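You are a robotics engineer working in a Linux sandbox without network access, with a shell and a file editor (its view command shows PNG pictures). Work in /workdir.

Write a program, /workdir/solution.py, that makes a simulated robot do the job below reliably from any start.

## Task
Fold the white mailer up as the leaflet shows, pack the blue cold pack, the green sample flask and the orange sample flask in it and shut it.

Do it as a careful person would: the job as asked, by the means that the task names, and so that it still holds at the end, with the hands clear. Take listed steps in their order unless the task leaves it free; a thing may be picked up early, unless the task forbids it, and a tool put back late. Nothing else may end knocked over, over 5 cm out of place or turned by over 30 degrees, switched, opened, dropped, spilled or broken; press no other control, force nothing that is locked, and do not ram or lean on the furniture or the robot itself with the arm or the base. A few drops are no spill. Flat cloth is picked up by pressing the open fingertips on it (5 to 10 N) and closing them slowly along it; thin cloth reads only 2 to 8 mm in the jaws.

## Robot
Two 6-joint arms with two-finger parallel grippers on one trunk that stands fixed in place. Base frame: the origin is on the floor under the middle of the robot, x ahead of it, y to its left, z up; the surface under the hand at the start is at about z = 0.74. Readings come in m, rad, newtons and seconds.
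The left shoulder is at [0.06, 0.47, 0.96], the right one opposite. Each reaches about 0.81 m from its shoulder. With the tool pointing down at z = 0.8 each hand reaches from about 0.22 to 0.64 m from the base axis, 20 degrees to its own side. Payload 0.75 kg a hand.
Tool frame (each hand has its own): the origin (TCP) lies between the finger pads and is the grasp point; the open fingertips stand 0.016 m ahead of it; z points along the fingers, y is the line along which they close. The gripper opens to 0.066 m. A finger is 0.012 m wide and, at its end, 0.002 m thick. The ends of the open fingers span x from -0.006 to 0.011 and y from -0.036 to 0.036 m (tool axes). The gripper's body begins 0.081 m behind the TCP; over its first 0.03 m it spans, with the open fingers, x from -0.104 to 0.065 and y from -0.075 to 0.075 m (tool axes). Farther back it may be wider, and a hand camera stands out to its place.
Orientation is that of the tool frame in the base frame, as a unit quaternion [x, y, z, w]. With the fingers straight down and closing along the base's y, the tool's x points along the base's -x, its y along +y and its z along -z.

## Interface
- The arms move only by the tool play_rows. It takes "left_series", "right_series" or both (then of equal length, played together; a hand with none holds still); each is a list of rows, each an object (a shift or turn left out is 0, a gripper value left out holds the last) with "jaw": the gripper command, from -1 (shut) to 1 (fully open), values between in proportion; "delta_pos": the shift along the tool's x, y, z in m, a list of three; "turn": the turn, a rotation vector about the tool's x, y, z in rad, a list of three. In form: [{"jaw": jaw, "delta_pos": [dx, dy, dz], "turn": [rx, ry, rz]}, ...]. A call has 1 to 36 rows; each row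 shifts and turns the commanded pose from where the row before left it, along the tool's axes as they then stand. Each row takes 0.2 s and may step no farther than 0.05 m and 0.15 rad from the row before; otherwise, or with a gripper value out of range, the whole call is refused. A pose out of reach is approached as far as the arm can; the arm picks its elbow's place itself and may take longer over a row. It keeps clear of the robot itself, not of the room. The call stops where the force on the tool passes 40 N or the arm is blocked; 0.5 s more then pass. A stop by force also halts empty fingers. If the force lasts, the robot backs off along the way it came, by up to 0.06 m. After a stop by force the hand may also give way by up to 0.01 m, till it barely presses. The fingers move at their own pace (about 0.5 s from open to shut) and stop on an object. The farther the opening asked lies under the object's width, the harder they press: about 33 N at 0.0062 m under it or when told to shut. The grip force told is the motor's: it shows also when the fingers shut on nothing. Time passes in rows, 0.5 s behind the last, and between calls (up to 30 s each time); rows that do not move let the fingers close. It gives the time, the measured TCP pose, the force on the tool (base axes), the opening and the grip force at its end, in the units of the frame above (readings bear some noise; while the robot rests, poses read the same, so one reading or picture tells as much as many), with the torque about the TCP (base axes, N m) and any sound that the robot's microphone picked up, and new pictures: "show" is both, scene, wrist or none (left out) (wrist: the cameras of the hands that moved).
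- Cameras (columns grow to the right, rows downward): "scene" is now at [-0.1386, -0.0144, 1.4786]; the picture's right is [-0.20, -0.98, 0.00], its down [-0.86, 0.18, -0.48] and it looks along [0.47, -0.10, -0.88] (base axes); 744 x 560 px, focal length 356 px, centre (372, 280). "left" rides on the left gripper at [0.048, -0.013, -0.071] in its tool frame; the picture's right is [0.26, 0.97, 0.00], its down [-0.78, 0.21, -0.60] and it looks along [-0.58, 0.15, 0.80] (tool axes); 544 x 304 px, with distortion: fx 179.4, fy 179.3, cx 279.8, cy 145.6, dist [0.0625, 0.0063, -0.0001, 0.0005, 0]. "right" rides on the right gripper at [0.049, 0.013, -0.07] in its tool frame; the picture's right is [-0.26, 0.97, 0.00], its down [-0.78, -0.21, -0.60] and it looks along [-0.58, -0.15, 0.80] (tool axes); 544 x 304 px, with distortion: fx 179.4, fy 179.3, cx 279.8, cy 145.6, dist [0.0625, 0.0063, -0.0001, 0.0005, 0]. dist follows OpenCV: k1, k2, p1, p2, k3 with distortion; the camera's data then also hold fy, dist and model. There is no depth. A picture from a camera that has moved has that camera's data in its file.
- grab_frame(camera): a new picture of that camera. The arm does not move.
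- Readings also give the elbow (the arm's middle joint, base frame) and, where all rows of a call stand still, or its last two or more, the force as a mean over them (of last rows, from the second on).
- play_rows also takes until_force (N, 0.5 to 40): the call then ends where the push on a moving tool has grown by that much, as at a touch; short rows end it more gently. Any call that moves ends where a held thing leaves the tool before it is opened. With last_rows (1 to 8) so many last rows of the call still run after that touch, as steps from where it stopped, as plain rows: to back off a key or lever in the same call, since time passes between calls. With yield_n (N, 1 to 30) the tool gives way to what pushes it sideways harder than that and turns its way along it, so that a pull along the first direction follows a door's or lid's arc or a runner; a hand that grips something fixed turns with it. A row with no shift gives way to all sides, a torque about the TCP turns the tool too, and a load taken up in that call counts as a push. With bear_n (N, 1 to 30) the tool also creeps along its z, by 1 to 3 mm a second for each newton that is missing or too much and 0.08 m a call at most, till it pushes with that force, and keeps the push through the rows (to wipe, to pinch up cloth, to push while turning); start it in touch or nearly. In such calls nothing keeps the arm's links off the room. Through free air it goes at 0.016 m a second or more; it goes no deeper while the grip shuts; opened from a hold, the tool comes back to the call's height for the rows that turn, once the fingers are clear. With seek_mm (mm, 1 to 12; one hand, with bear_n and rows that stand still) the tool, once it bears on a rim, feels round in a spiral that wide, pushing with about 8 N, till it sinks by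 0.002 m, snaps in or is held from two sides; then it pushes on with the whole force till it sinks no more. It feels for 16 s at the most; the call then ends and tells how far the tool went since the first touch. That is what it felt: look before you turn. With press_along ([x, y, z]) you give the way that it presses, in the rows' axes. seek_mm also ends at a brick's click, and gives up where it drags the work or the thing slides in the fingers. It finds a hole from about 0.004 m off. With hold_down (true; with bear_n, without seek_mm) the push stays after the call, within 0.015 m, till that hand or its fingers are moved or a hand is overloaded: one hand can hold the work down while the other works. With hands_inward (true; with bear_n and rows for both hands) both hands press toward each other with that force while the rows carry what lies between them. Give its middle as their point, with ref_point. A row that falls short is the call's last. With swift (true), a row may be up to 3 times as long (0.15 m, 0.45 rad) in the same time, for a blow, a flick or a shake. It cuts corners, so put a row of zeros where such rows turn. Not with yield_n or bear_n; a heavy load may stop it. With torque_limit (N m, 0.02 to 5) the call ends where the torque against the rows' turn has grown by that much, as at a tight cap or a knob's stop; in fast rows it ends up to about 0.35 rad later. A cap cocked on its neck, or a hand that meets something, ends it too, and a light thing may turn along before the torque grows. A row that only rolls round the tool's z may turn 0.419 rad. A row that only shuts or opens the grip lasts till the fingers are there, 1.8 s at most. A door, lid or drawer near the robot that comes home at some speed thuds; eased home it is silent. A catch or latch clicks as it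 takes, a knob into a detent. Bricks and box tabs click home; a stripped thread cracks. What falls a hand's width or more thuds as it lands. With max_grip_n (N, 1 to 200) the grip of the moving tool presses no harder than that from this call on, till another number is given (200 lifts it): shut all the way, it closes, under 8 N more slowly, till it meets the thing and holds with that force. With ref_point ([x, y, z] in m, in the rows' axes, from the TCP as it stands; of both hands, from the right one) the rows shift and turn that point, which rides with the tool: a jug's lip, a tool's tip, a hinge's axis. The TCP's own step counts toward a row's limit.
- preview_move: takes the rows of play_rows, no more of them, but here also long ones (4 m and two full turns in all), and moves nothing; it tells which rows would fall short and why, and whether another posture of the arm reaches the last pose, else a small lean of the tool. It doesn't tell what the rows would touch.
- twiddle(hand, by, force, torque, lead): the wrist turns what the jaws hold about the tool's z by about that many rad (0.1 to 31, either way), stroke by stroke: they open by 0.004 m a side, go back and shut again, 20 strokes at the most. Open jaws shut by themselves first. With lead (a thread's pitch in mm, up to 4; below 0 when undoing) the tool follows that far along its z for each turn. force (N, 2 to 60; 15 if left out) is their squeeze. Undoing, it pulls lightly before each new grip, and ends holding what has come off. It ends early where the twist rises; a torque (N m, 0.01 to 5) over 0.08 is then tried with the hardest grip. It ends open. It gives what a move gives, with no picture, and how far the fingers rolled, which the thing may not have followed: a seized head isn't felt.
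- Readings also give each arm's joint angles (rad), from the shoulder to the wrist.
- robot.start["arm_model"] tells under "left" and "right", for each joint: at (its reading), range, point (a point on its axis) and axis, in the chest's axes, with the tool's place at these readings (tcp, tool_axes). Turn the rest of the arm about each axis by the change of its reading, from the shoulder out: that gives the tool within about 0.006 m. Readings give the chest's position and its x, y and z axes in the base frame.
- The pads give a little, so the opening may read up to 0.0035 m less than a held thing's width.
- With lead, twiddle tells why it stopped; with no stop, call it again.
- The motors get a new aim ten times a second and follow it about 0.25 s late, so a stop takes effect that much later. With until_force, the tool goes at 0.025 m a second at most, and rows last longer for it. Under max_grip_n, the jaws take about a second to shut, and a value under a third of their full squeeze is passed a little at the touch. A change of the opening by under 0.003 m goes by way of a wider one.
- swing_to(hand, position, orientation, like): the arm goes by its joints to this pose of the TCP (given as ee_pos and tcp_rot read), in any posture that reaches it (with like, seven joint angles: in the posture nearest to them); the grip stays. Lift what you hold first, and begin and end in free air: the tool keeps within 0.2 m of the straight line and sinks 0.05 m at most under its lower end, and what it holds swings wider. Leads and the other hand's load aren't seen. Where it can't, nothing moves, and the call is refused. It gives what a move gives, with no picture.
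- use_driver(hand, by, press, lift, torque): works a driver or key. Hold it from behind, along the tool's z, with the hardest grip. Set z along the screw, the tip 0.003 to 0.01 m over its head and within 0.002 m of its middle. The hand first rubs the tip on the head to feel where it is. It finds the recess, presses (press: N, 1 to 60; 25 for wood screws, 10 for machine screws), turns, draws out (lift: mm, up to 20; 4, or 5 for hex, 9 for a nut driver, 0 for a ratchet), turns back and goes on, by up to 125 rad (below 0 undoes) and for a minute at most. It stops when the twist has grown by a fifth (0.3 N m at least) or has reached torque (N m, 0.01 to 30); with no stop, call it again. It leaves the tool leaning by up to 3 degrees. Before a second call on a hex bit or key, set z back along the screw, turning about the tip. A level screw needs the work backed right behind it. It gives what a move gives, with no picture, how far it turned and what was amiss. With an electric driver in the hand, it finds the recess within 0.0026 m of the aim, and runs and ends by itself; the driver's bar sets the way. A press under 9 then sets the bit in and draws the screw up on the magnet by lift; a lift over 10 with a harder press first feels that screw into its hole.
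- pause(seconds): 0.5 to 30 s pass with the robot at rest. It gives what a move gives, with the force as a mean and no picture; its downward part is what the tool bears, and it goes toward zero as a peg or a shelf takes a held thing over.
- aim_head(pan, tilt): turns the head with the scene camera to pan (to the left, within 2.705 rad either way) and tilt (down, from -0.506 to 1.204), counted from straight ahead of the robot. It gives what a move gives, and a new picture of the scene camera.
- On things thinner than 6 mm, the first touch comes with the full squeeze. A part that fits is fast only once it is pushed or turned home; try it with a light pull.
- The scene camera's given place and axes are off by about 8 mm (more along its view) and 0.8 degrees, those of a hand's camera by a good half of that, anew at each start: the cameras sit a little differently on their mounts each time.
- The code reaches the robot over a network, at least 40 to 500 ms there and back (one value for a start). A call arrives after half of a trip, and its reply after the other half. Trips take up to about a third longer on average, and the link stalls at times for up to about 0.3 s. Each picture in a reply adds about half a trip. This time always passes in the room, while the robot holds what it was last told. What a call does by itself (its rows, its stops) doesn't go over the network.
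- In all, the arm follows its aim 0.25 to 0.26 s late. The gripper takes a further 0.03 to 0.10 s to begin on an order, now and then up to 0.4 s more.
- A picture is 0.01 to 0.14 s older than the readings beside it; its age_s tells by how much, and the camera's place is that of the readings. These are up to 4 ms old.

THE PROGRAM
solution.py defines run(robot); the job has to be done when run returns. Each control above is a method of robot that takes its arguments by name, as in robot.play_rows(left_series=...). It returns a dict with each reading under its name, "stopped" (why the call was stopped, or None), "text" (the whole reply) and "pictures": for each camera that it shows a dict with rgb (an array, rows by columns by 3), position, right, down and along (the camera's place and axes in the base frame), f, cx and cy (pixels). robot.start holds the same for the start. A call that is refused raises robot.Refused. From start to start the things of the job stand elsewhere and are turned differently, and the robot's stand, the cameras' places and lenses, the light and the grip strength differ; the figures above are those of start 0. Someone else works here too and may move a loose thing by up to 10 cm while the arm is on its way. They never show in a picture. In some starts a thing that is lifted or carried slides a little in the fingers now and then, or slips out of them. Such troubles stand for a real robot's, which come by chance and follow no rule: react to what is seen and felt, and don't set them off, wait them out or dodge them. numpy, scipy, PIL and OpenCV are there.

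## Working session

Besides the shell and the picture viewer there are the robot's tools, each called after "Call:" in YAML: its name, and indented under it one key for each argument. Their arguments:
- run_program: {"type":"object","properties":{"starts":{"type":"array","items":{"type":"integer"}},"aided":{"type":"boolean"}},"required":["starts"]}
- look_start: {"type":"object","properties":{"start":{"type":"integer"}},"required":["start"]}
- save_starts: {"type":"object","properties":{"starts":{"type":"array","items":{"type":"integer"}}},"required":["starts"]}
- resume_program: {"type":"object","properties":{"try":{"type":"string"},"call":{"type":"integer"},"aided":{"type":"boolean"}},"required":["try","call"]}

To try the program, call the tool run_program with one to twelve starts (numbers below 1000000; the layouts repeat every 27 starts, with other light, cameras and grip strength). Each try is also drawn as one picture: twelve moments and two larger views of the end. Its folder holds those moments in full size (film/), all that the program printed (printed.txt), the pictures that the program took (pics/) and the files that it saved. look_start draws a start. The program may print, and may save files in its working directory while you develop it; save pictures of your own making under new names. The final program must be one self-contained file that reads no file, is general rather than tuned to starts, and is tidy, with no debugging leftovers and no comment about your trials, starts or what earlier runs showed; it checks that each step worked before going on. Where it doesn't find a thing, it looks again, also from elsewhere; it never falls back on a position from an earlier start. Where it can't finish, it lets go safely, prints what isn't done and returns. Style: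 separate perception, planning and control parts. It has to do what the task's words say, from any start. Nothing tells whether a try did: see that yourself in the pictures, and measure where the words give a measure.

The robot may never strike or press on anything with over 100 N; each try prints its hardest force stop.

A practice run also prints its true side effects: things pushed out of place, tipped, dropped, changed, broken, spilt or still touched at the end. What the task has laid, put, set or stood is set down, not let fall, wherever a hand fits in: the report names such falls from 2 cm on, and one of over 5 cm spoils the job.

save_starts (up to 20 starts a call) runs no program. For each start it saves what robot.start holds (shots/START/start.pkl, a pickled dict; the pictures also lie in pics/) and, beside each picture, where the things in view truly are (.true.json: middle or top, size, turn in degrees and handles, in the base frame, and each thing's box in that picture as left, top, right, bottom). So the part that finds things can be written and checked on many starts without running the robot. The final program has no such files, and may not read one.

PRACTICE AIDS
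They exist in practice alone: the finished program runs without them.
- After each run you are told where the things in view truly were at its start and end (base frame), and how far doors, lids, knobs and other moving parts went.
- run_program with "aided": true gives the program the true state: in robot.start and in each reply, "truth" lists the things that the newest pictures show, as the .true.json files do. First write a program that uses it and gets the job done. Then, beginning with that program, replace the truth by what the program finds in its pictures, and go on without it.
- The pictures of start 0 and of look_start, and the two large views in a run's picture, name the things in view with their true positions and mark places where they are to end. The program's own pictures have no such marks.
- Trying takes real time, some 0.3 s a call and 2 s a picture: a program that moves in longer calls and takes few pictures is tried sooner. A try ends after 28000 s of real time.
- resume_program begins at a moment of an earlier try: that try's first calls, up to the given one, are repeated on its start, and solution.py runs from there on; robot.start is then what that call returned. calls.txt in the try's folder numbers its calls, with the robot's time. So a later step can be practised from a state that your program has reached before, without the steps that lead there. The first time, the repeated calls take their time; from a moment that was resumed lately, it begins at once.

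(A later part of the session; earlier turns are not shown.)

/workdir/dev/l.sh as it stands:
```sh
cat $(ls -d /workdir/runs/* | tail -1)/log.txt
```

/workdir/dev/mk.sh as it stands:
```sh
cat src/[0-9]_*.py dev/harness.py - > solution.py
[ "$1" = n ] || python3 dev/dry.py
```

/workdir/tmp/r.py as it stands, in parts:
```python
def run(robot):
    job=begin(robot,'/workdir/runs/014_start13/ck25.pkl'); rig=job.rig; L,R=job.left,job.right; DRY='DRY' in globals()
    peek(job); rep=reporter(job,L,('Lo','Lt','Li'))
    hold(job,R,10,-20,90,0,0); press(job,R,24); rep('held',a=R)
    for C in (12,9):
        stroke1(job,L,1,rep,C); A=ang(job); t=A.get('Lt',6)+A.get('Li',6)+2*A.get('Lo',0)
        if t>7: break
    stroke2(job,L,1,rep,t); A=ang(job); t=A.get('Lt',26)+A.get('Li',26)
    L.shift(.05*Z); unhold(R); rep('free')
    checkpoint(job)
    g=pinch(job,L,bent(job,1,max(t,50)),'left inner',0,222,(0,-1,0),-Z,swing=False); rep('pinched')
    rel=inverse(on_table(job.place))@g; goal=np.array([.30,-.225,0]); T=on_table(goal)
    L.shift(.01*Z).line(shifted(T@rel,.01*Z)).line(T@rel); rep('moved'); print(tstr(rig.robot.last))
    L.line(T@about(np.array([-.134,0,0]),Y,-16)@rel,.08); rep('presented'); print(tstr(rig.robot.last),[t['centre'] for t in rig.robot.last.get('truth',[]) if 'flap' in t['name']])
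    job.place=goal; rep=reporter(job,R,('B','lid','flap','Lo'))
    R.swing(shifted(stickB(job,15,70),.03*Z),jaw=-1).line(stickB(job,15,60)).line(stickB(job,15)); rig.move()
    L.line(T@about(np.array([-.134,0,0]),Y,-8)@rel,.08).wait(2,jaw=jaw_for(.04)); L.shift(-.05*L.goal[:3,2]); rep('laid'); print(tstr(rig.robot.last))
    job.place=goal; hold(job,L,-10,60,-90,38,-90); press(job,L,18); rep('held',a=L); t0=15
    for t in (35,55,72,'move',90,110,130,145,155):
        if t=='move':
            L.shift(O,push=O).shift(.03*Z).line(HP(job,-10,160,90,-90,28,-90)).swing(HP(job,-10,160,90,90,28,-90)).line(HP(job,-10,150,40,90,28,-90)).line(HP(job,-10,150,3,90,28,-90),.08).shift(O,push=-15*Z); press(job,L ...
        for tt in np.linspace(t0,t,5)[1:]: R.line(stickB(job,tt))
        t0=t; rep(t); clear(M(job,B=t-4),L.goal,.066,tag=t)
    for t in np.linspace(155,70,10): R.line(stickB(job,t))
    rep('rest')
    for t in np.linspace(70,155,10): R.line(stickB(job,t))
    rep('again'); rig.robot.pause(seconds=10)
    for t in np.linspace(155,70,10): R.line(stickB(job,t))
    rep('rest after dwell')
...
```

Call:
resume_program:
  try: "014_start13"
  call: 25
  aided: true

```text
start 13: the program crashed; ended at 70 s after 10 calls; force stops 1, the hardest at 40 N; side effects: sample box is still touched; picture: runs/048_start13/film.png
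truly, at the start (base frame, m): white mailer middle [0.295, -0.243, 0.741], turned -92.0 degrees; blue cold pack middle [0.355, 0.093, 0.748], turned 11.0 degrees; white mailer inside top [0.299, -0.243, 0.743], turned -92.0 degrees; green sample flask middle [0.508, -0.024, 0.749], turned -65.0 degrees; orange sample flask middle [0.545, -0.453, 0.749], turned -124.0 degrees; white mailer right back ear middle [0.386, -0.362, 0.741], turned to 0.0 degrees (shut 90.0, open 0.0); white mailer right lid wing middle [0.482, -0.359, 0.741], turned to 0.0 degrees (shut 90.0, open 0.0); white mailer left inner wall middle [0.303, -0.031, 0.741], turned to 0.0 degrees (shut 90.0, open 0.0); white mailer left wall top middle [0.301, -0.071, 0.741], turned to 0.0 degrees (shut 90.0, open 0.0); white mailer left outer wall middle [0.3, -0.112, 0.741], turned to -0.0 degrees (shut 90.0, open 0.0); white mailer right wall top middle [0.289, -0.414, 0.741], turned to 0.0 degrees (shut 90.0, open 0.0); white mailer right outer wall middle [0.291, -0.374, 0.741], turned to -0.0 degrees (shut 90.0, open 0.0); white mailer right inner wall middle [0.288, -0.455, 0.741], turned to 0.0 degrees (shut 90.0, open 0.0); white mailer back wall middle [0.392, -0.246, 0.741], turned to -0.0 degrees (shut 90.0, open 0.0); white mailer lid middle [0.487, -0.249, 0.741], turned to -0.0 degrees (shut 90.0, open 0.0); white mailer left front ear middle [0.204, -0.123, 0.741], turned to -0.0 degrees (shut 90.0, open 0.0)
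truly, at the end (base frame, m): white mailer middle [0.294, -0.249, 0.741], turned -92.0 degrees; blue cold pack middle [0.355, 0.093, 0.748], turned 11.0 degrees; white mailer inside top [0.298, -0.249, 0.743], turned -92.0 degrees; green sample flask middle [0.508, -0.024, 0.749], turned -65.0 degrees; orange sample flask middle [0.545, -0.453, 0.749], turned -124.0 degrees; white mailer left inner wall middle [0.301, -0.037, 0.742], turned to -1.3 degrees (shut 90.0, open 0.0); white mailer left wall top middle [0.3, -0.077, 0.743], turned to -1.3 degrees (shut 90.0, open 0.0); white mailer back wall middle [0.391, -0.252, 0.742], turned to 0.0 degrees (shut 90.0, open 0.0); white mailer left outer wall middle [0.298, -0.118, 0.742], turned to 1.3 degrees (shut 90.0, open 0.0); white mailer front wall middle [0.198, -0.246, 0.742], turned to 0.3 degrees (shut 90.0, open 0.0); white mailer right outer wall middle [0.29, -0.38, 0.742], turned to 0.2 degrees (shut 90.0, open 0.0); white mailer right back ear middle [0.385, -0.368, 0.742], turned to 0.0 degrees (shut 90.0, open 0.0); white mailer left back ear middle [0.393, -0.136, 0.742], turned to 0.3 degrees (shut 90.0, open 0.0); white mailer left front ear middle [0.203, -0.129, 0.742], turned to 0.3 degrees (shut 90.0, open 0.0); white mailer right front ear middle [0.195, -0.362, 0.742], turned to 0.0 degrees (shut 90.0, open 0.0); white mailer right wall top middle [0.288, -0.421, 0.742], turned to -0.1 degrees (shut 90.0, open 0.0)
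truly, parts that move: white mailer right back ear turns from 90 (shut) to 0 (open) degrees: 0 at the start, 0 to 0 on the way, 0 at the end; white mailer right lid wing turns from 90 (shut) to 0 (open) degrees: 0 at the start, 0 to 0 on the way, 0 at the end; white mailer left inner wall turns from 90 (shut) to 0 (open) degrees: 0 at the start, -1.4 to 0 on the way, -1.3 at the end; white mailer left wall top turns from 90 (shut) to 0 (open) degrees: 0 at the start, -1.4 to 0 on the way, -1.3 at the end; white mailer left outer wall turns from 90 (shut) to 0 (open) degrees: -0 at the start, -0 to 1.4 on the way, 1.3 at the end; white mailer right wall top turns from 90 (shut) to 0 (open) degrees: 0 at the start, -0.1 to 0 on the way, -0.1 at the end; white mailer right outer wall turns from 90 (shut) to 0 (open) degrees: -0 at the start, -0 to 0.2 on the way, 0.2 at the end; white mailer right inner wall turns from 90 (shut) to 0 (open) degrees: 0 at the start, 0 to 0 on the way, 0 at the end
Traceback (most recent call last):
  File "solution.py", line 908, in run
    stroke1(job,L,1,rep,C); A=ang(job); t=A.get('Lt',6)+A.get('Li',6)+2*A.get('Lo',0)
    ~~~~~~~^^^^^^^^^^^^^^^
  File "solution.py", line 879, in stroke1
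    a.line(at(0,248.5,floor,u-7),.04,push=a.push-V*C).line(at(0,248.5,floor,u+3),.04,push=a.push+U*(side+2)); rep('at edge',out); t0=0
                                                                                                              ~~~^^^^^^^^^^^^^^^
  File "solution.py", line 790, in rep
    assert not s
           ^^^^^
AssertionError
```

```bash
cd /workdir; sh dev/l.sh | cut -c1-200
```

```text
#26 t0 grab scene base [0.295, -0.243, 0.741] yaw -2 tilt 0 | 
#30 held  pl [ 300.6 -241.1   -1.8] tip [ 12.3 -23.5   1.5] goal [ 10.  -20.2   3. ] Lo=0.0 Lt=-0.0 Li=None F [ 3.  0. 25.] w65
#35 at edge stopped in row 4 (right hand): the force on the tool passed its limit at 40 N (the readings are from after the stop); the commanded pose is now the measured one pl [ 299.6 -247.3   -1.8] t
```

```bash
cd /workdir; sed -i 's/push=a.push-V\*C).line(at(0,248.5,floor,u+3),.04,push=a.push+U\*(side+2))/push=a.push-V*6).line(at(0,248.5,floor,u+3),.04,push=a.push+U*side)/' dev/harness.py; sed -i 's/press(job,R,24)/press(job,R,19)/; s/for C in (12,9)/for C in (9,7)/' tmp/r.py; sed -i 's/HP(job,-10,150,40,90,28,-90)).line(HP(job,-10,150,3,90,28,-90)/HP(job,-10,158,40,90,30,-90)).line(HP(job,-10,158,3,90,30,-90)/' tmp/r.py; sh dev/mk.sh < tmp/r.py
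```

```text
dry ok, sim s 94
```

Call:
resume_program:
  try: "014_start13"
  call: 25
  aided: true

```text
start 13: the program crashed; ended at 71 s after 12 calls; force stops 1, the hardest at 40 N; side effects: sample box is still touched; picture: runs/049_start13/film.png
truly, at the start (base frame, m): white mailer middle [0.295, -0.243, 0.741], turned -92.0 degrees; blue cold pack middle [0.355, 0.093, 0.748], turned 11.0 degrees; white mailer inside top [0.299, -0.243, 0.743], turned -92.0 degrees; green sample flask middle [0.508, -0.024, 0.749], turned -65.0 degrees; orange sample flask middle [0.545, -0.453, 0.749], turned -124.0 degrees; white mailer right back ear middle [0.386, -0.362, 0.741], turned to 0.0 degrees (shut 90.0, open 0.0); white mailer right lid wing middle [0.482, -0.359, 0.741], turned to 0.0 degrees (shut 90.0, open 0.0); white mailer left inner wall middle [0.303, -0.031, 0.741], turned to 0.0 degrees (shut 90.0, open 0.0); white mailer left wall top middle [0.301, -0.071, 0.741], turned to 0.0 degrees (shut 90.0, open 0.0); white mailer left outer wall middle [0.3, -0.112, 0.741], turned to -0.0 degrees (shut 90.0, open 0.0); white mailer right wall top middle [0.289, -0.414, 0.741], turned to 0.0 degrees (shut 90.0, open 0.0); white mailer right outer wall middle [0.291, -0.374, 0.741], turned to -0.0 degrees (shut 90.0, open 0.0); white mailer right inner wall middle [0.288, -0.455, 0.741], turned to 0.0 degrees (shut 90.0, open 0.0); white mailer back wall middle [0.392, -0.246, 0.741], turned to -0.0 degrees (shut 90.0, open 0.0); white mailer lid middle [0.487, -0.249, 0.741], turned to -0.0 degrees (shut 90.0, open 0.0); white mailer left front ear middle [0.204, -0.123, 0.741], turned to -0.0 degrees (shut 90.0, open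 0.0)
truly, at the end (base frame, m): white mailer middle [0.298, -0.255, 0.741], turned -99.0 degrees; blue cold pack middle [0.355, 0.093, 0.748], turned 11.0 degrees; white mailer inside top [0.302, -0.256, 0.743], turned -99.0 degrees; green sample flask middle [0.508, -0.024, 0.749], turned -65.0 degrees; orange sample flask middle [0.545, -0.453, 0.749], turned -124.0 degrees; white mailer left inner wall middle [0.331, -0.046, 0.742], turned to 0.5 degrees (shut 90.0, open 0.0); white mailer left wall top middle [0.325, -0.085, 0.742], turned to 0.3 degrees (shut 90.0, open 0.0); white mailer back wall middle [0.394, -0.27, 0.742], turned to 0.0 degrees (shut 90.0, open 0.0); white mailer left outer wall middle [0.319, -0.126, 0.741], turned to -0.0 degrees (shut 90.0, open 0.0); white mailer front wall middle [0.203, -0.24, 0.742], turned to 0.2 degrees (shut 90.0, open 0.0); white mailer right outer wall middle [0.278, -0.385, 0.742], turned to 0.2 degrees (shut 90.0, open 0.0); white mailer right back ear middle [0.374, -0.385, 0.742], turned to 0.1 degrees (shut 90.0, open 0.0); white mailer left back ear middle [0.411, -0.155, 0.742], turned to 0.3 degrees (shut 90.0, open 0.0); white mailer left front ear middle [0.223, -0.125, 0.742], turned to 0.1 degrees (shut 90.0, open 0.0); white mailer right wall top middle [0.272, -0.425, 0.742], turned to -0.1 degrees (shut 90.0, open 0.0); white mailer lid middle [0.488, -0.285, 0.742], turned to -0.0 degrees (shut 90.0, open 0.0)
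truly, parts that move: white mailer right back ear turns from 90 (shut) to 0 (open) degrees: 0 at the start, 0 to 0.1 on the way, 0.1 at the end; white mailer right lid wing turns from 90 (shut) to 0 (open) degrees: 0 at the start, 0 to 0 on the way, 0 at the end; white mailer left inner wall turns from 90 (shut) to 0 (open) degrees: 0 at the start, -0.1 to 0.5 on the way, 0.5 at the end; white mailer left wall top turns from 90 (shut) to 0 (open) degrees: 0 at the start, 0 to 0.3 on the way, 0.3 at the end; white mailer left outer wall turns from 90 (shut) to 0 (open) degrees: -0 at the start, -0 to 2.6 on the way, -0 at the end; white mailer right wall top turns from 90 (shut) to 0 (open) degrees: 0 at the start, -0.1 to 0 on the way, -0.1 at the end; white mailer right outer wall turns from 90 (shut) to 0 (open) degrees: -0 at the start, -0 to 0.3 on the way, 0.2 at the end; white mailer right inner wall turns from 90 (shut) to 0 (open) degrees: 0 at the start, 0 to 0 on the way, 0 at the end
Traceback (most recent call last):
  File "solution.py", line 908, in run
    stroke1(job,L,1,rep,C); A=ang(job); t=A.get('Lt',6)+A.get('Li',6)+2*A.get('Lo',0)
    ~~~~~~~^^^^^^^^^^^^^^^
  File "solution.py", line 883, in stroke1
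    t0=t; rep(t,out)
          ~~~^^^^^^^
  File "solution.py", line 790, in rep
    assert not s
           ^^^^^
AssertionError
```

```bash
cd /workdir; sh dev/l.sh | cut -c1-200
```

```text
#26 t0 grab scene base [0.295, -0.243, 0.741] yaw -2 tilt 0 | 
#28 held  pl [ 300.6 -241.1   -1.8] tip [ 12.  -23.4   1.5] goal [ 10.  -20.2   3. ] Lo=0.0 Lt=-0.0 Li=None F [ 3.  0. 19.] w66
#33 at edge  pl [ 301.6 -243.9   -3.5] tip [  3.4 245.9  -0.7] goal [  7.3 251.6  -0.8] Lo=0.1 Lt=-0.0 Li=-0.1 F [-13.  22.  10.] w66
#35 10  pl [ 303.  -248.1   -6.3] tip [  3.4 246.1   6.4] goal [  1.9 252.3  12.7] Lo=2.6 Lt=0.2 Li=-0.0 F [-1. 10. -5.] w66
#37 20 stopped in row 3 (right hand): the force on the tool passed its limit at 40 N (the readings are from after the stop); the commanded pose is now the measured one pl [ 304.  -253.3   -8.8] tip [ 
```

```bash
cd /workdir; ls; wc -l src/* dev/*; cat dev/harness.py; cat tmp/r.py
```

```text
dev
pics
runs
shots
solution.py
src
start0
tmp
   86 src/0_head.py
  100 src/1_model.py
  205 src/2_percept.py
   76 src/3_kin.py
  174 src/4_ctrl.py
   16 src/5_plan.py
   36 src/6_job.py
   27 dev/dry.py
   55 dev/exp_lib.py
   52 dev/fingfit.py
   47 dev/flatfit.py
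  209 dev/harness.py
   23 dev/kin.py
    1 dev/l.sh
   17 dev/lib0.py
    2 dev/mk.sh
   19 dev/mont.py
 1145 total


# ------------------------------------------------------------------ dev harness
import sys, os, pickle, time
np.set_printoptions(precision=1, suppress=True, linewidth=220)
SHORT={'front wall':'F','back wall':'B','left front ear':'LFe','right front ear':'RFe','left back ear':'LBe','right back ear':'RBe','left outer wall':'Lo','left wall top':'Lt','left inner wall':'Li','right outer wall':'Ro','right wall top':'Rt','right inner wall':'Ri','lid':'lid','left lid wing':'Lw','right lid wing':'Rw','tuck flap':'flap'}
def tstr(r):
    T={t['name']:t for t in r.get('truth',[])}; s=''
    if 'white mailer' in T: m=T['white mailer']; s=f"base {m['centre']} yaw {wrap(m['yaw']+90):.0f} tilt {m['tilt']} |"
    for k,v in SHORT.items():
        t=T.get('white mailer '+k)
        if t and abs(t['now'])>=0.5: s+=f" {v}={t['now']:.0f}"
    return s
PIV={'left outer wall':(0,93),'right outer wall':(0,-93),'back wall':(59,0),'front wall':(-59,0)}
def tplace(r):
    T={t['name']:t for t in r.get('truth',[])}; m=T['white mailer']; A=[(0,0)]; B=[m['centre'][:2]]
    for k,v in PIV.items():
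        if 'white mailer '+k in T: A.append(v); B.append(T['white mailer '+k]['pivot'][:2])
    A=np.array(A)*MM; B=np.array(B); a=A-A.mean(0); b=B-B.mean(0)
    yaw=np.degrees(np.arctan2((a[:,0]*b[:,1]-a[:,1]*b[:,0]).sum(),(a*b).sum())) if len(A)>2 else wrap(m['yaw']+90)
    return np.r_[B.mean(0)-turn(Z,yaw)[:2,:2]@A.mean(0),yaw]
class Proxy:
    def __init__(s,robot,n=0): s._r=robot; s.start=robot.start; s.Refused=robot.Refused; s.n=n; s.job=None; s.last=robot.start; s.shots=[]; s.quiet=False
    def __getattr__(s,name):
        f=getattr(s._r,name)
        def call(**k):
            r=f(**k); s.n+=1; s.last=r
            if name=='preview_move': return r
            o=f"#{s.n} t{r.get('time_s',0):.0f} {name[:4]}"
            if s.job and name=='play_rows':
                for h,a in s.job.rig.arms.items():
                    if h+'_series' in k:
                        a.take(r); e=gap(a.goal,a.pose)
                        o+=f" {h[0].upper()}{len(k[h+'_series'])} tip {(a.tip-[0,0,TABLE])*1e3} err {(a.tip-carry(a.goal,TIP))*1e3} {np.degrees(np.linalg.norm(e[3:])):.1f}d F {a.force.round()} w {a.width*1e3:.1f}"+(f" je {((a.q-a.goal_q)*1e3).round().astype(int)} lag {((a.aim_q-a.q)*1e3).round().astype(int)}" if getattr(s,'jv',0) else '')
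            if r.get('pictures'):
                o+=' '+','.join(r['pictures'])+' '+tstr(r)
                if s.job:
                    for a in s.job.rig.arms.values():
                        if 'time_s' in r: a.take(r)
                    rig=s.job.rig
                    for c,p in r['pictures'].items():
                        rec=dict(n=s.n,cam=c,pic=p,pose=rig.scene_pose if c=='scene' else rig.arms[c].pose@rig.mounts[c],truth=r.get('truth'),arms={h:(a.pose,a.width,a.q) for h,a in rig.arms.items()},gauge=getattr(s.job,'gauge',None))
                        pickle.dump(rec,open(f'shot{s.n:03d}_{c}.pkl','wb'))
            if not s.quiet: print(o,r.get('stopped') or '',*[l for l in r['text'].split('\n') if any(w in l for w in ('sound','short','click','heard','thud'))],flush=True)
            return r
        return call
def begin(robot,ck=None):
    sys.stdout=open('log.txt','w')
    px=Proxy(robot)
    if ck is None: job=Job(px)
    else:
        d=pickle.load(open(ck,'rb')); px.n=d['n']; job=Job.__new__(Job); job.__dict__.update(d['job'])
        rig=job.rig=Rig.__new__(Rig); rig.__dict__.update(d['rig']); rig.robot=px; rig.arms={}
        for h in HANDS:
            a=rig.arms[h]=Arm.__new__(Arm); a.__dict__.update(d['arms'][h]); a.chain=Chain.__new__(Chain); a.chain.__dict__.update(d['chains'][h])
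        for a in rig.arms.values():
            if not hasattr(a,'pushing_point'): a.pushing_point=TIP
            if not hasattr(a,'lead'): a.lead=np.zeros(6); a.push=np.zeros(3); a.loaded_q=a.goal_q
        job.left,job.right=rig.arms['left'],rig.arms['right']; 'time_s' in robot.start and rig.take(robot.start)
    px.job=job; return job
def checkpoint(job,tag=''):
    rig=job.rig; n=rig.robot.n; plain=lambda o,*no:{k:v for k,v in o.__dict__.items() if k not in no}
    pickle.dump(dict(n=n,job=plain(job,'rig','left','right'),rig=plain(rig,'robot','arms','reply'),arms={h:plain(a,'chain') for h,a in rig.arms.items()},chains={h:plain(a.chain) for h,a in rig.arms.items()}),open(f'ck{n}.pkl','wb'))
    print('== checkpoint',n,tag,flush=True)
def peek(job,cam='scene'):
    """picture + truth; sets job.place from the truth"""
    v=job.rig.view(cam); r=job.rig.robot.last
    if any(t['name']=='white mailer' for t in r.get('truth',[])):
        if getattr(job,'gauge',None) is None: job.gauge=on_table(job.place)@inverse(on_table(tplace(r)))
        T=job.gauge@on_table(tplace(r)); job.place=np.r_[T[:2,3],np.degrees(np.arctan2(T[1,0],T[0,0]))]
    return v
def B(job,u,v,w=0): return carry(on_table(job.place),np.array([u,v,w])*MM)
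def HP(job,u,v,w,heading=0,lean=0,toward=0,point=TIP): return hand_pose(B(job,u,v,w),heading+job.place[2],lean,toward+job.place[2],point)
O=np.zeros(3)
def truetip(job,a):
    v=peek(job,a.hand); P,k,n=sight_on_blank(v,job.place,(10,6,4,3,3)); T=P@inverse(job.rig.mounts[a.hand])
    print('   seen tips',carry(inverse(on_table(job.place))@T,[TIP+Y*a.width/2,TIP-Y*a.width/2]).ravel()*1e3,'model',carry(inverse(on_table(job.place))@a.pose,[TIP+Y*a.width/2,TIP-Y*a.width/2]).ravel()*1e3,n)
def pol(t,r,h=59,s=1,off=0):
    """(u,w) of a point r from a hinge at u=s*h, folded by t, off mm outside the card's middle"""
    c,n=np.cos(np.radians(t)),np.sin(np.radians(t)); return s*(h+r*c+off*n),1.5+r*n-off*c
def ang(job):
    T={t['name']:t for t in job.rig.robot.last.get('truth',[])}
    return {v:T['white mailer '+k]['now'] for k,v in SHORT.items() if 'white mailer '+k in T}
def sync(job):
    r=job.rig.robot.last
    if any(t['name']=='white mailer' for t in r.get('truth',[])):
        T=job.gauge@on_table(tplace(r)); job.place=np.r_[T[:2,3],np.degrees(np.arctan2(T[1,0],T[0,0]))]
def inb(job,p): return carry(inverse(on_table(job.place)),p)*1e3
def chain(h,ls,angs):
    a=np.radians(np.cumsum(angs)); return np.array([h+np.dot(ls,np.cos(a)),1.5+np.dot(ls,np.sin(a))])
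def pad(arm,side): return TIP+side*Y*arm.width/2
def reporter(job,arm,keys,other=None):
    rig=job.rig; rig.robot.quiet=True
    def rep(tag='',pt=TIP,cam='scene',play=True,a=arm,keys=keys,**opt):
        s=any(x.rows for x in rig.arms.values()) and rig.play(**opt); F=a.force; t=rig.reply.get('text',''); peek(job,cam); A=ang(job)
        print(f'#{rig.robot.n}',tag,s or '','pl',job.place*[1e3,1e3,1],'tip',inb(job,carry(a.pose,pt)),'goal',inb(job,carry(a.goal,pt)),' '.join(f'{k}={A.get(k)}' for k in keys),'F',F.round(),f'w{a.width*1e3:.0f}',*[l for l in t.split('\n') if any(w in l for w in ('sound','short','click','heard','thud'))],flush=True)
        assert not s
    return rep
def rolled(job,u,v,w,heading,lu,lv,point=TIP):
    """fingers lean by lu toward -u, then by lv toward +v"""
    Rm=turn(Z,job.place[2])@turn(X,lv)@turn(Y,lu)@turn(Z,heading)@DOWN
    return frame(B(job,u,v,w)-Rm@point,Rm)

def hold(job,arm,u,v,heading,lean,toward,P=15):
    arm.swing(HP(job,u,v,60,heading,lean,toward),jaw=1).line(HP(job,u,v,15,heading,lean,toward)).line(HP(job,u,v,3,heading,lean,toward),.05).shift(O,push=-P*Z,rows=2)
def unhold(arm,h=.08): arm.shift(O,push=O).shift(h*Z)
def press(job,arm,P,tol=3,n=4):
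    for _ in range(n):
        if abs(arm.force[2]-P)<tol and not arm.rows: break
        if not arm.rows: arm.shift(O,push=arm.push-Z*np.clip(.85*(P-arm.force[2]),-12,12))
        assert not job.rig.play()
def tips(job,arm,tag=''):
    y=Y*max(arm.width,0)/2
    print(' ',tag,'tips',inb(job,carry(arm.pose,TIP+y)),inb(job,carry(arm.pose,TIP-y)),'goal w',inb(job,carry(arm.goal,[TIP+y,TIP-y]))[:,2],'F',arm.force.round(),'T',(np.array(job.rig.reply[arm.hand+'_wrist_torque'])*100).round(),'push',arm.push.round(),f'w{arm.width*1e3:.1f}',flush=True)
def pry(job,arm,key,u,v,inward,width,heading,P,C,angles,look=True):
    rig=job.rig; d=turn(Z,inward)@X; side=np.sign((turn(Z,heading)@Y)@d); far=TIP-side*Y*.033; near=TIP+side*Y*.033
    at=lambda s,w,lean: HP(job,u+s*d[0],v+s*d[1],w,heading,lean,inward,far)
    arm.swing(at(-5,40,5),jaw=1).line(at(-5,6,5)); rig.move(within=.002)
    arm.pushing_point=far
    arm.line(at(-5,0,5),.04); press(job,arm,8,3); floor=carry(arm.pose,far)[2]
    arm.line(at(4,0,5),.04); rig.play()
    lag=(carry(arm.pose,far)-carry(arm.goal,far))*[1,1,0]
    D=turn(Z,job.place[2])@d; axis=np.cross(Z,D)
    arm.line(about(carry(arm.goal,far)+lag,axis,2.4)@shifted(arm.goal,lag*.7+(floor-TABLE+.0005)*Z)); arm.pushing_point=near*.8+far*.2; arm.shift(O,push=-P*Z*.8,rows=2)
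    for _ in range(4):
        press(job,arm,P,4); hf=carry(arm.pose,far)[2]-floor; hn=carry(arm.pose,near)[2]-floor
        if hf<.0002 and hn<.0028: break
        arm.line(about(carry(arm.goal,TIP),axis,np.degrees((max(hn-.0024,0)-max(hf,0))/.066))@arm.goal)
    arm.wait(2,jaw=-1); rig.play(max_grip_n=C); tips(job,arm,f'closed, floor {(floor-TABLE)*1e3:.1f}'); arm.pushing_point=near
    base=arm.goal; hinge=carry(base,far)+D*width*MM+1*MM*Z; t0=0; t=0
    for t in angles if arm.width>.05 else ():
        more=arm.push-Z*np.clip(.8*(P-arm.force[2]),-10,10)
        for tt in np.linspace(t0,t,int(abs(t-t0)/6)+2)[1:]: arm.line(about(hinge,axis,tt)@base,push=more)
        s=rig.play(); t0=t; look and peek(job,arm.hand if look=='hand' else 'scene'); a=ang(job).get(key,np.nan); r=np.radians(a)
        h=(carry(arm.pose,TIP-side*Y*arm.width/2)[2]-floor)*1e3
        print(f'    t={t} {key}={a} slip {(h-(width*np.sin(r)+1.5-1.5*np.cos(r)))/np.cos(r):.2f} w {arm.width*1e3:.1f} F {arm.force.round()} hand {np.degrees(np.arcsin((arm.pose[:3,1]*-side)[2])):.1f} near {inb(job,carry(arm.pose,TIP+side*Y*arm.width/2))} pl {job.place*[1e3,1e3,1]} push {arm.push[2]:.0f} g {rig.reply[arm.hand+"_gripper_force"]}',s or '',flush=True)
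        if arm.width<.05 or s: break
    ok=arm.width>.05
    arm.wait(1,jaw=1).shift(-.006*(turn(axis,t)@D)).shift(O,push=O).shift(.03*Z); arm.pushing_point=TIP
    arm.line(shifted(about(hinge,axis,min(t,20))@base,.08*Z)); rig.play(max_grip_n=200); peek(job); print(f'#{rig.robot.n} pried',job.place*[1e3,1e3,1],tstr(rig.robot.last),flush=True)
    return ok

LONG={'F':'front','B':'back','LFe':'left front ear','RFe':'right front ear','LBe':'left back ear','RBe':'right back ear','Lo':'left outer','Lt':'left top','Li':'left inner','Ro':'right outer','Rt':'right top','Ri':'right inner','lid':'lid','Lw':'left wing','Rw':'right wing','flap':'flap'}
def M(job,**f):
    """mailer model from the last truth"""
    job.folds={**getattr(job,'folds',{}),**ang(job)}
    return Mailer(job.place,{LONG[k]:v for k,v in {**job.folds,**f}.items()})
def _box(x,y,d,st=6):
    g=[np.linspace(a,b,int((b-a)/st)+2) for a,b in (x,y,d)]; P=np.stack(np.meshgrid(*g,indexing='ij'),-1).reshape(-1,3)
    P=P[((P==P.min(0))|(P==P.max(0))).any(1)]; return np.c_[P[:,:2],17-P[:,2]]*MM
def _finger():
    P=[]
    for d in np.arange(0,90,3.):
        h=min(5+22*d/67,27); c=4*max(0,1-d/67); t=min(2.4+25.6*d/62,28)
        P.append(_box((c-h,c+h),(0,t),(d,d+.01),4))
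    return np.vstack(P)
_F=_finger(); _BODY={'rail':_box((-23,23),(-75,75),(89,117)),'cube':_box((40,63),(-25,25),(87,107)),'mount':_box((-120,-23),(-25,25),(107,152)),'wrist':_box((-32,32),(-32,32),(117,240),8)}
def cloud(pose,width):
    f=_F+Y*max(width,0)/2
    return {k:carry(pose,p) for k,p in {'f+':f,'f-':f*[1,-1,1],**_BODY}.items()}
def clear(m,pose,width,lim=6,tag=None):
    out=[]
    for part,p in cloud(pose,width).items():
        h=(p[:,2].min()-TABLE)*1e3
        if h<(lim if part[0]=='f' else 25): out.append(f'{part}/table {h:.0f}')
        pl=np.maximum(p[:,0]-.167,p[:,2]-.83).min()*1e3
        if pl<15: out.append(f'{part}/PLATE {pl:.0f}')
        if p[:,1].min()<-.57: out.append(f'{part}/WALL {p[:,1].min():.3f}')
        for name in PANELS:
            d=m.distance(name,p).min()*1e3
            if d<lim: out.append(f'{part}/{name} {d:.0f}')
    if tag is not None: print('   clear',tag,'; '.join(out))
    return out
def on_panel(m,panel,u,v,w,z,y,point=TIP):
    """tool pose with its point at (u,v,w) of a panel, tool z and y given in the panel's flat axes"""
    z=unit(z); y=unit(np.array(y)-z*np.dot(y,z)); Rm=np.stack([np.cross(y,z),y,z],1)
    return m.pose(panel)@frame(np.array([u,v,w])*MM-Rm@point,Rm)

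def SD(s): return 'left' if s>0 else 'right'
def bent(job,s,t,o=0): return Mailer(job.place,{SD(s)+' top':t/2,SD(s)+' inner':t/2,SD(s)+' outer':o})
def stroke1(job,a,s,rep,C=12,angles=(10,20,35,50,65,75),lean=10,P=9,u=13,side=3,deg=5):
    out=TIP+s*Y*.033; pl=job.place.copy(); T=on_table(pl); U,V=T[:3,0],T[:3,1]*s
    def at(t,v=248.5,w=0,u=u): return hand_pose(bent(job,s,t).point(u,s*v,w,SD(s)+' inner'),pl[2],lean,pl[2]-s*90,out)
    a.swing(at(0,255,40,u-7),jaw=1).line(at(0,255,6,u-7)); job.rig.move(within=.003); a.pushing_point=out
    a.line(at(0,255,0,u-7),.04).shift(O,push=-4*Z); press(job,a,P,2.5); floor=(carry(a.pose,out)[2]-TABLE)*1e3
    a.line(at(0,248.5,floor,u-7),.04,push=a.push-V*6).line(at(0,248.5,floor,u+3),.04,push=a.push+U*side); rep('at edge',out); t0=0
    for t in angles:
        for tt in np.linspace(t0,t,int(abs(t-t0)/deg)+2)[1:]:
            r=np.radians(tt); a.line(at(tt,248.5,floor,u+3),push=-C*(V*np.cos(r)+Z*np.sin(r))+U*side)
        t0=t; rep(t,out)
    a.line(at(t,255,0,u),push=O).line(at(t,280,0,u)); a.pushing_point=TIP; rep('off',out)
def stroke2(job,a,s,rep,t0,top=120,lean=25,C=6):
    out=TIP+s*Y*.033; pl=job.place.copy(); T=on_table(pl); V=T[:3,1]*s; E=lambda t: bent(job,s,t).point(0,s*248.5,0,SD(s)+' inner')
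    pose=lambda p: hand_pose(p,pl[2],lean,pl[2]-s*90,out); z=pose(O)[:3,2]; l=min(.016,(E(t0)[2]-TABLE-.001)/-z[2])
    a.line(pose(E(t0)+z*l+V*.015+Z*.06)).line(pose(E(t0)+z*l+V*.012)); job.rig.move(within=.003); a.pushing_point=out
    a.line(pose(E(t0)+z*l),.05,push=-V*C); rep('at edge',out)
    for t in (50,90,top):
        for tt in np.linspace(t0,t,int(abs(t-t0)/8)+2)[1:]: a.line(pose(E(tt)+z*l),push=-V*np.interp(tt,(40,80),(C,2)))
        t0=t; rep(t,out)
    for tt in np.linspace(top,45,7)[1:]: a.line(pose(E(tt)+z*l),push=O)
    a.pushing_point=TIP; rep('back',out)
def pinch(job,a,m,panel,u,v,z,y,depth=45,width=.04,swing=True):
    g=on_panel(m,panel,u,v,1.5,z,y); pre=shifted(g,-depth*MM*g[:3,2])
    (a.swing if swing else a.line)(pre,jaw=jaw_for(width)); a.line(g,.1); job.rig.move(within=.004); a.wait(2,jaw=-1); assert not job.rig.play(max_grip_n=200)
    return g
def stickB(job,t,back=0,rr=None):
    a=np.radians(np.interp(t,(20,60,90,120,150),(-10,10,30,50,70))); r=np.interp(t,(60,120),(225,160)); v=np.interp(t,(60,120),(-50,-30))
    m=Mailer(job.place,{'back':t}); z=np.array([0,np.cos(a),np.sin(a)]); P=m.pose('back')
    return on_panel(m,'back',59+r,v-back,-8,z,P[:3,:3].T@-(on_table(job.place)[:3,0]))
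def run(robot):
    job=begin(robot,'/workdir/runs/014_start13/ck25.pkl'); rig=job.rig; L,R=job.left,job.right; DRY='DRY' in globals()
    peek(job); rep=reporter(job,L,('Lo','Lt','Li'))
    hold(job,R,10,-20,90,0,0); press(job,R,19); rep('held',a=R)
    for C in (9,7):
        stroke1(job,L,1,rep,C); A=ang(job); t=A.get('Lt',6)+A.get('Li',6)+2*A.get('Lo',0)
        if t>7: break
    stroke2(job,L,1,rep,t); A=ang(job); t=A.get('Lt',26)+A.get('Li',26)
    L.shift(.05*Z); unhold(R); rep('free')
    checkpoint(job)
    g=pinch(job,L,bent(job,1,max(t,50)),'left inner',0,222,(0,-1,0),-Z,swing=False); rep('pinched')
    rel=inverse(on_table(job.place))@g; goal=np.array([.30,-.225,0]); T=on_table(goal)
    L.shift(.01*Z).line(shifted(T@rel,.01*Z)).line(T@rel); rep('moved'); print(tstr(rig.robot.last))
    L.line(T@about(np.array([-.134,0,0]),Y,-16)@rel,.08); rep('presented'); print(tstr(rig.robot.last),[t['centre'] for t in rig.robot.last.get('truth',[]) if 'flap' in t['name']])
    job.place=goal; rep=reporter(job,R,('B','lid','flap','Lo'))
    R.swing(shifted(stickB(job,15,70),.03*Z),jaw=-1).line(stickB(job,15,60)).line(stickB(job,15)); rig.move()
    L.line(T@about(np.array([-.134,0,0]),Y,-8)@rel,.08).wait(2,jaw=jaw_for(.04)); L.shift(-.05*L.goal[:3,2]); rep('laid'); print(tstr(rig.robot.last))
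    job.place=goal; hold(job,L,-10,60,-90,38,-90); press(job,L,18); rep('held',a=L); t0=15
    for t in (35,55,72,'move',90,110,130,145,155):
        if t=='move':
            L.shift(O,push=O).shift(.03*Z).line(HP(job,-10,160,90,-90,28,-90)).swing(HP(job,-10,160,90,90,28,-90)).line(HP(job,-10,158,40,90,30,-90)).line(HP(job,-10,158,3,90,30,-90),.08).shift(O,push=-15*Z); press(job,L,20); rep('held',a=L); continue
        for tt in np.linspace(t0,t,5)[1:]: R.line(stickB(job,tt))
        t0=t; rep(t); clear(M(job,B=t-4),L.goal,.066,tag=t)
    for t in np.linspace(155,70,10): R.line(stickB(job,t))
    rep('rest')
    for t in np.linspace(70,155,10): R.line(stickB(job,t))
    rep('again'); rig.robot.pause(seconds=10)
    for t in np.linspace(155,70,10): R.line(stickB(job,t))
    rep('rest after dwell')
    checkpoint(job)
```

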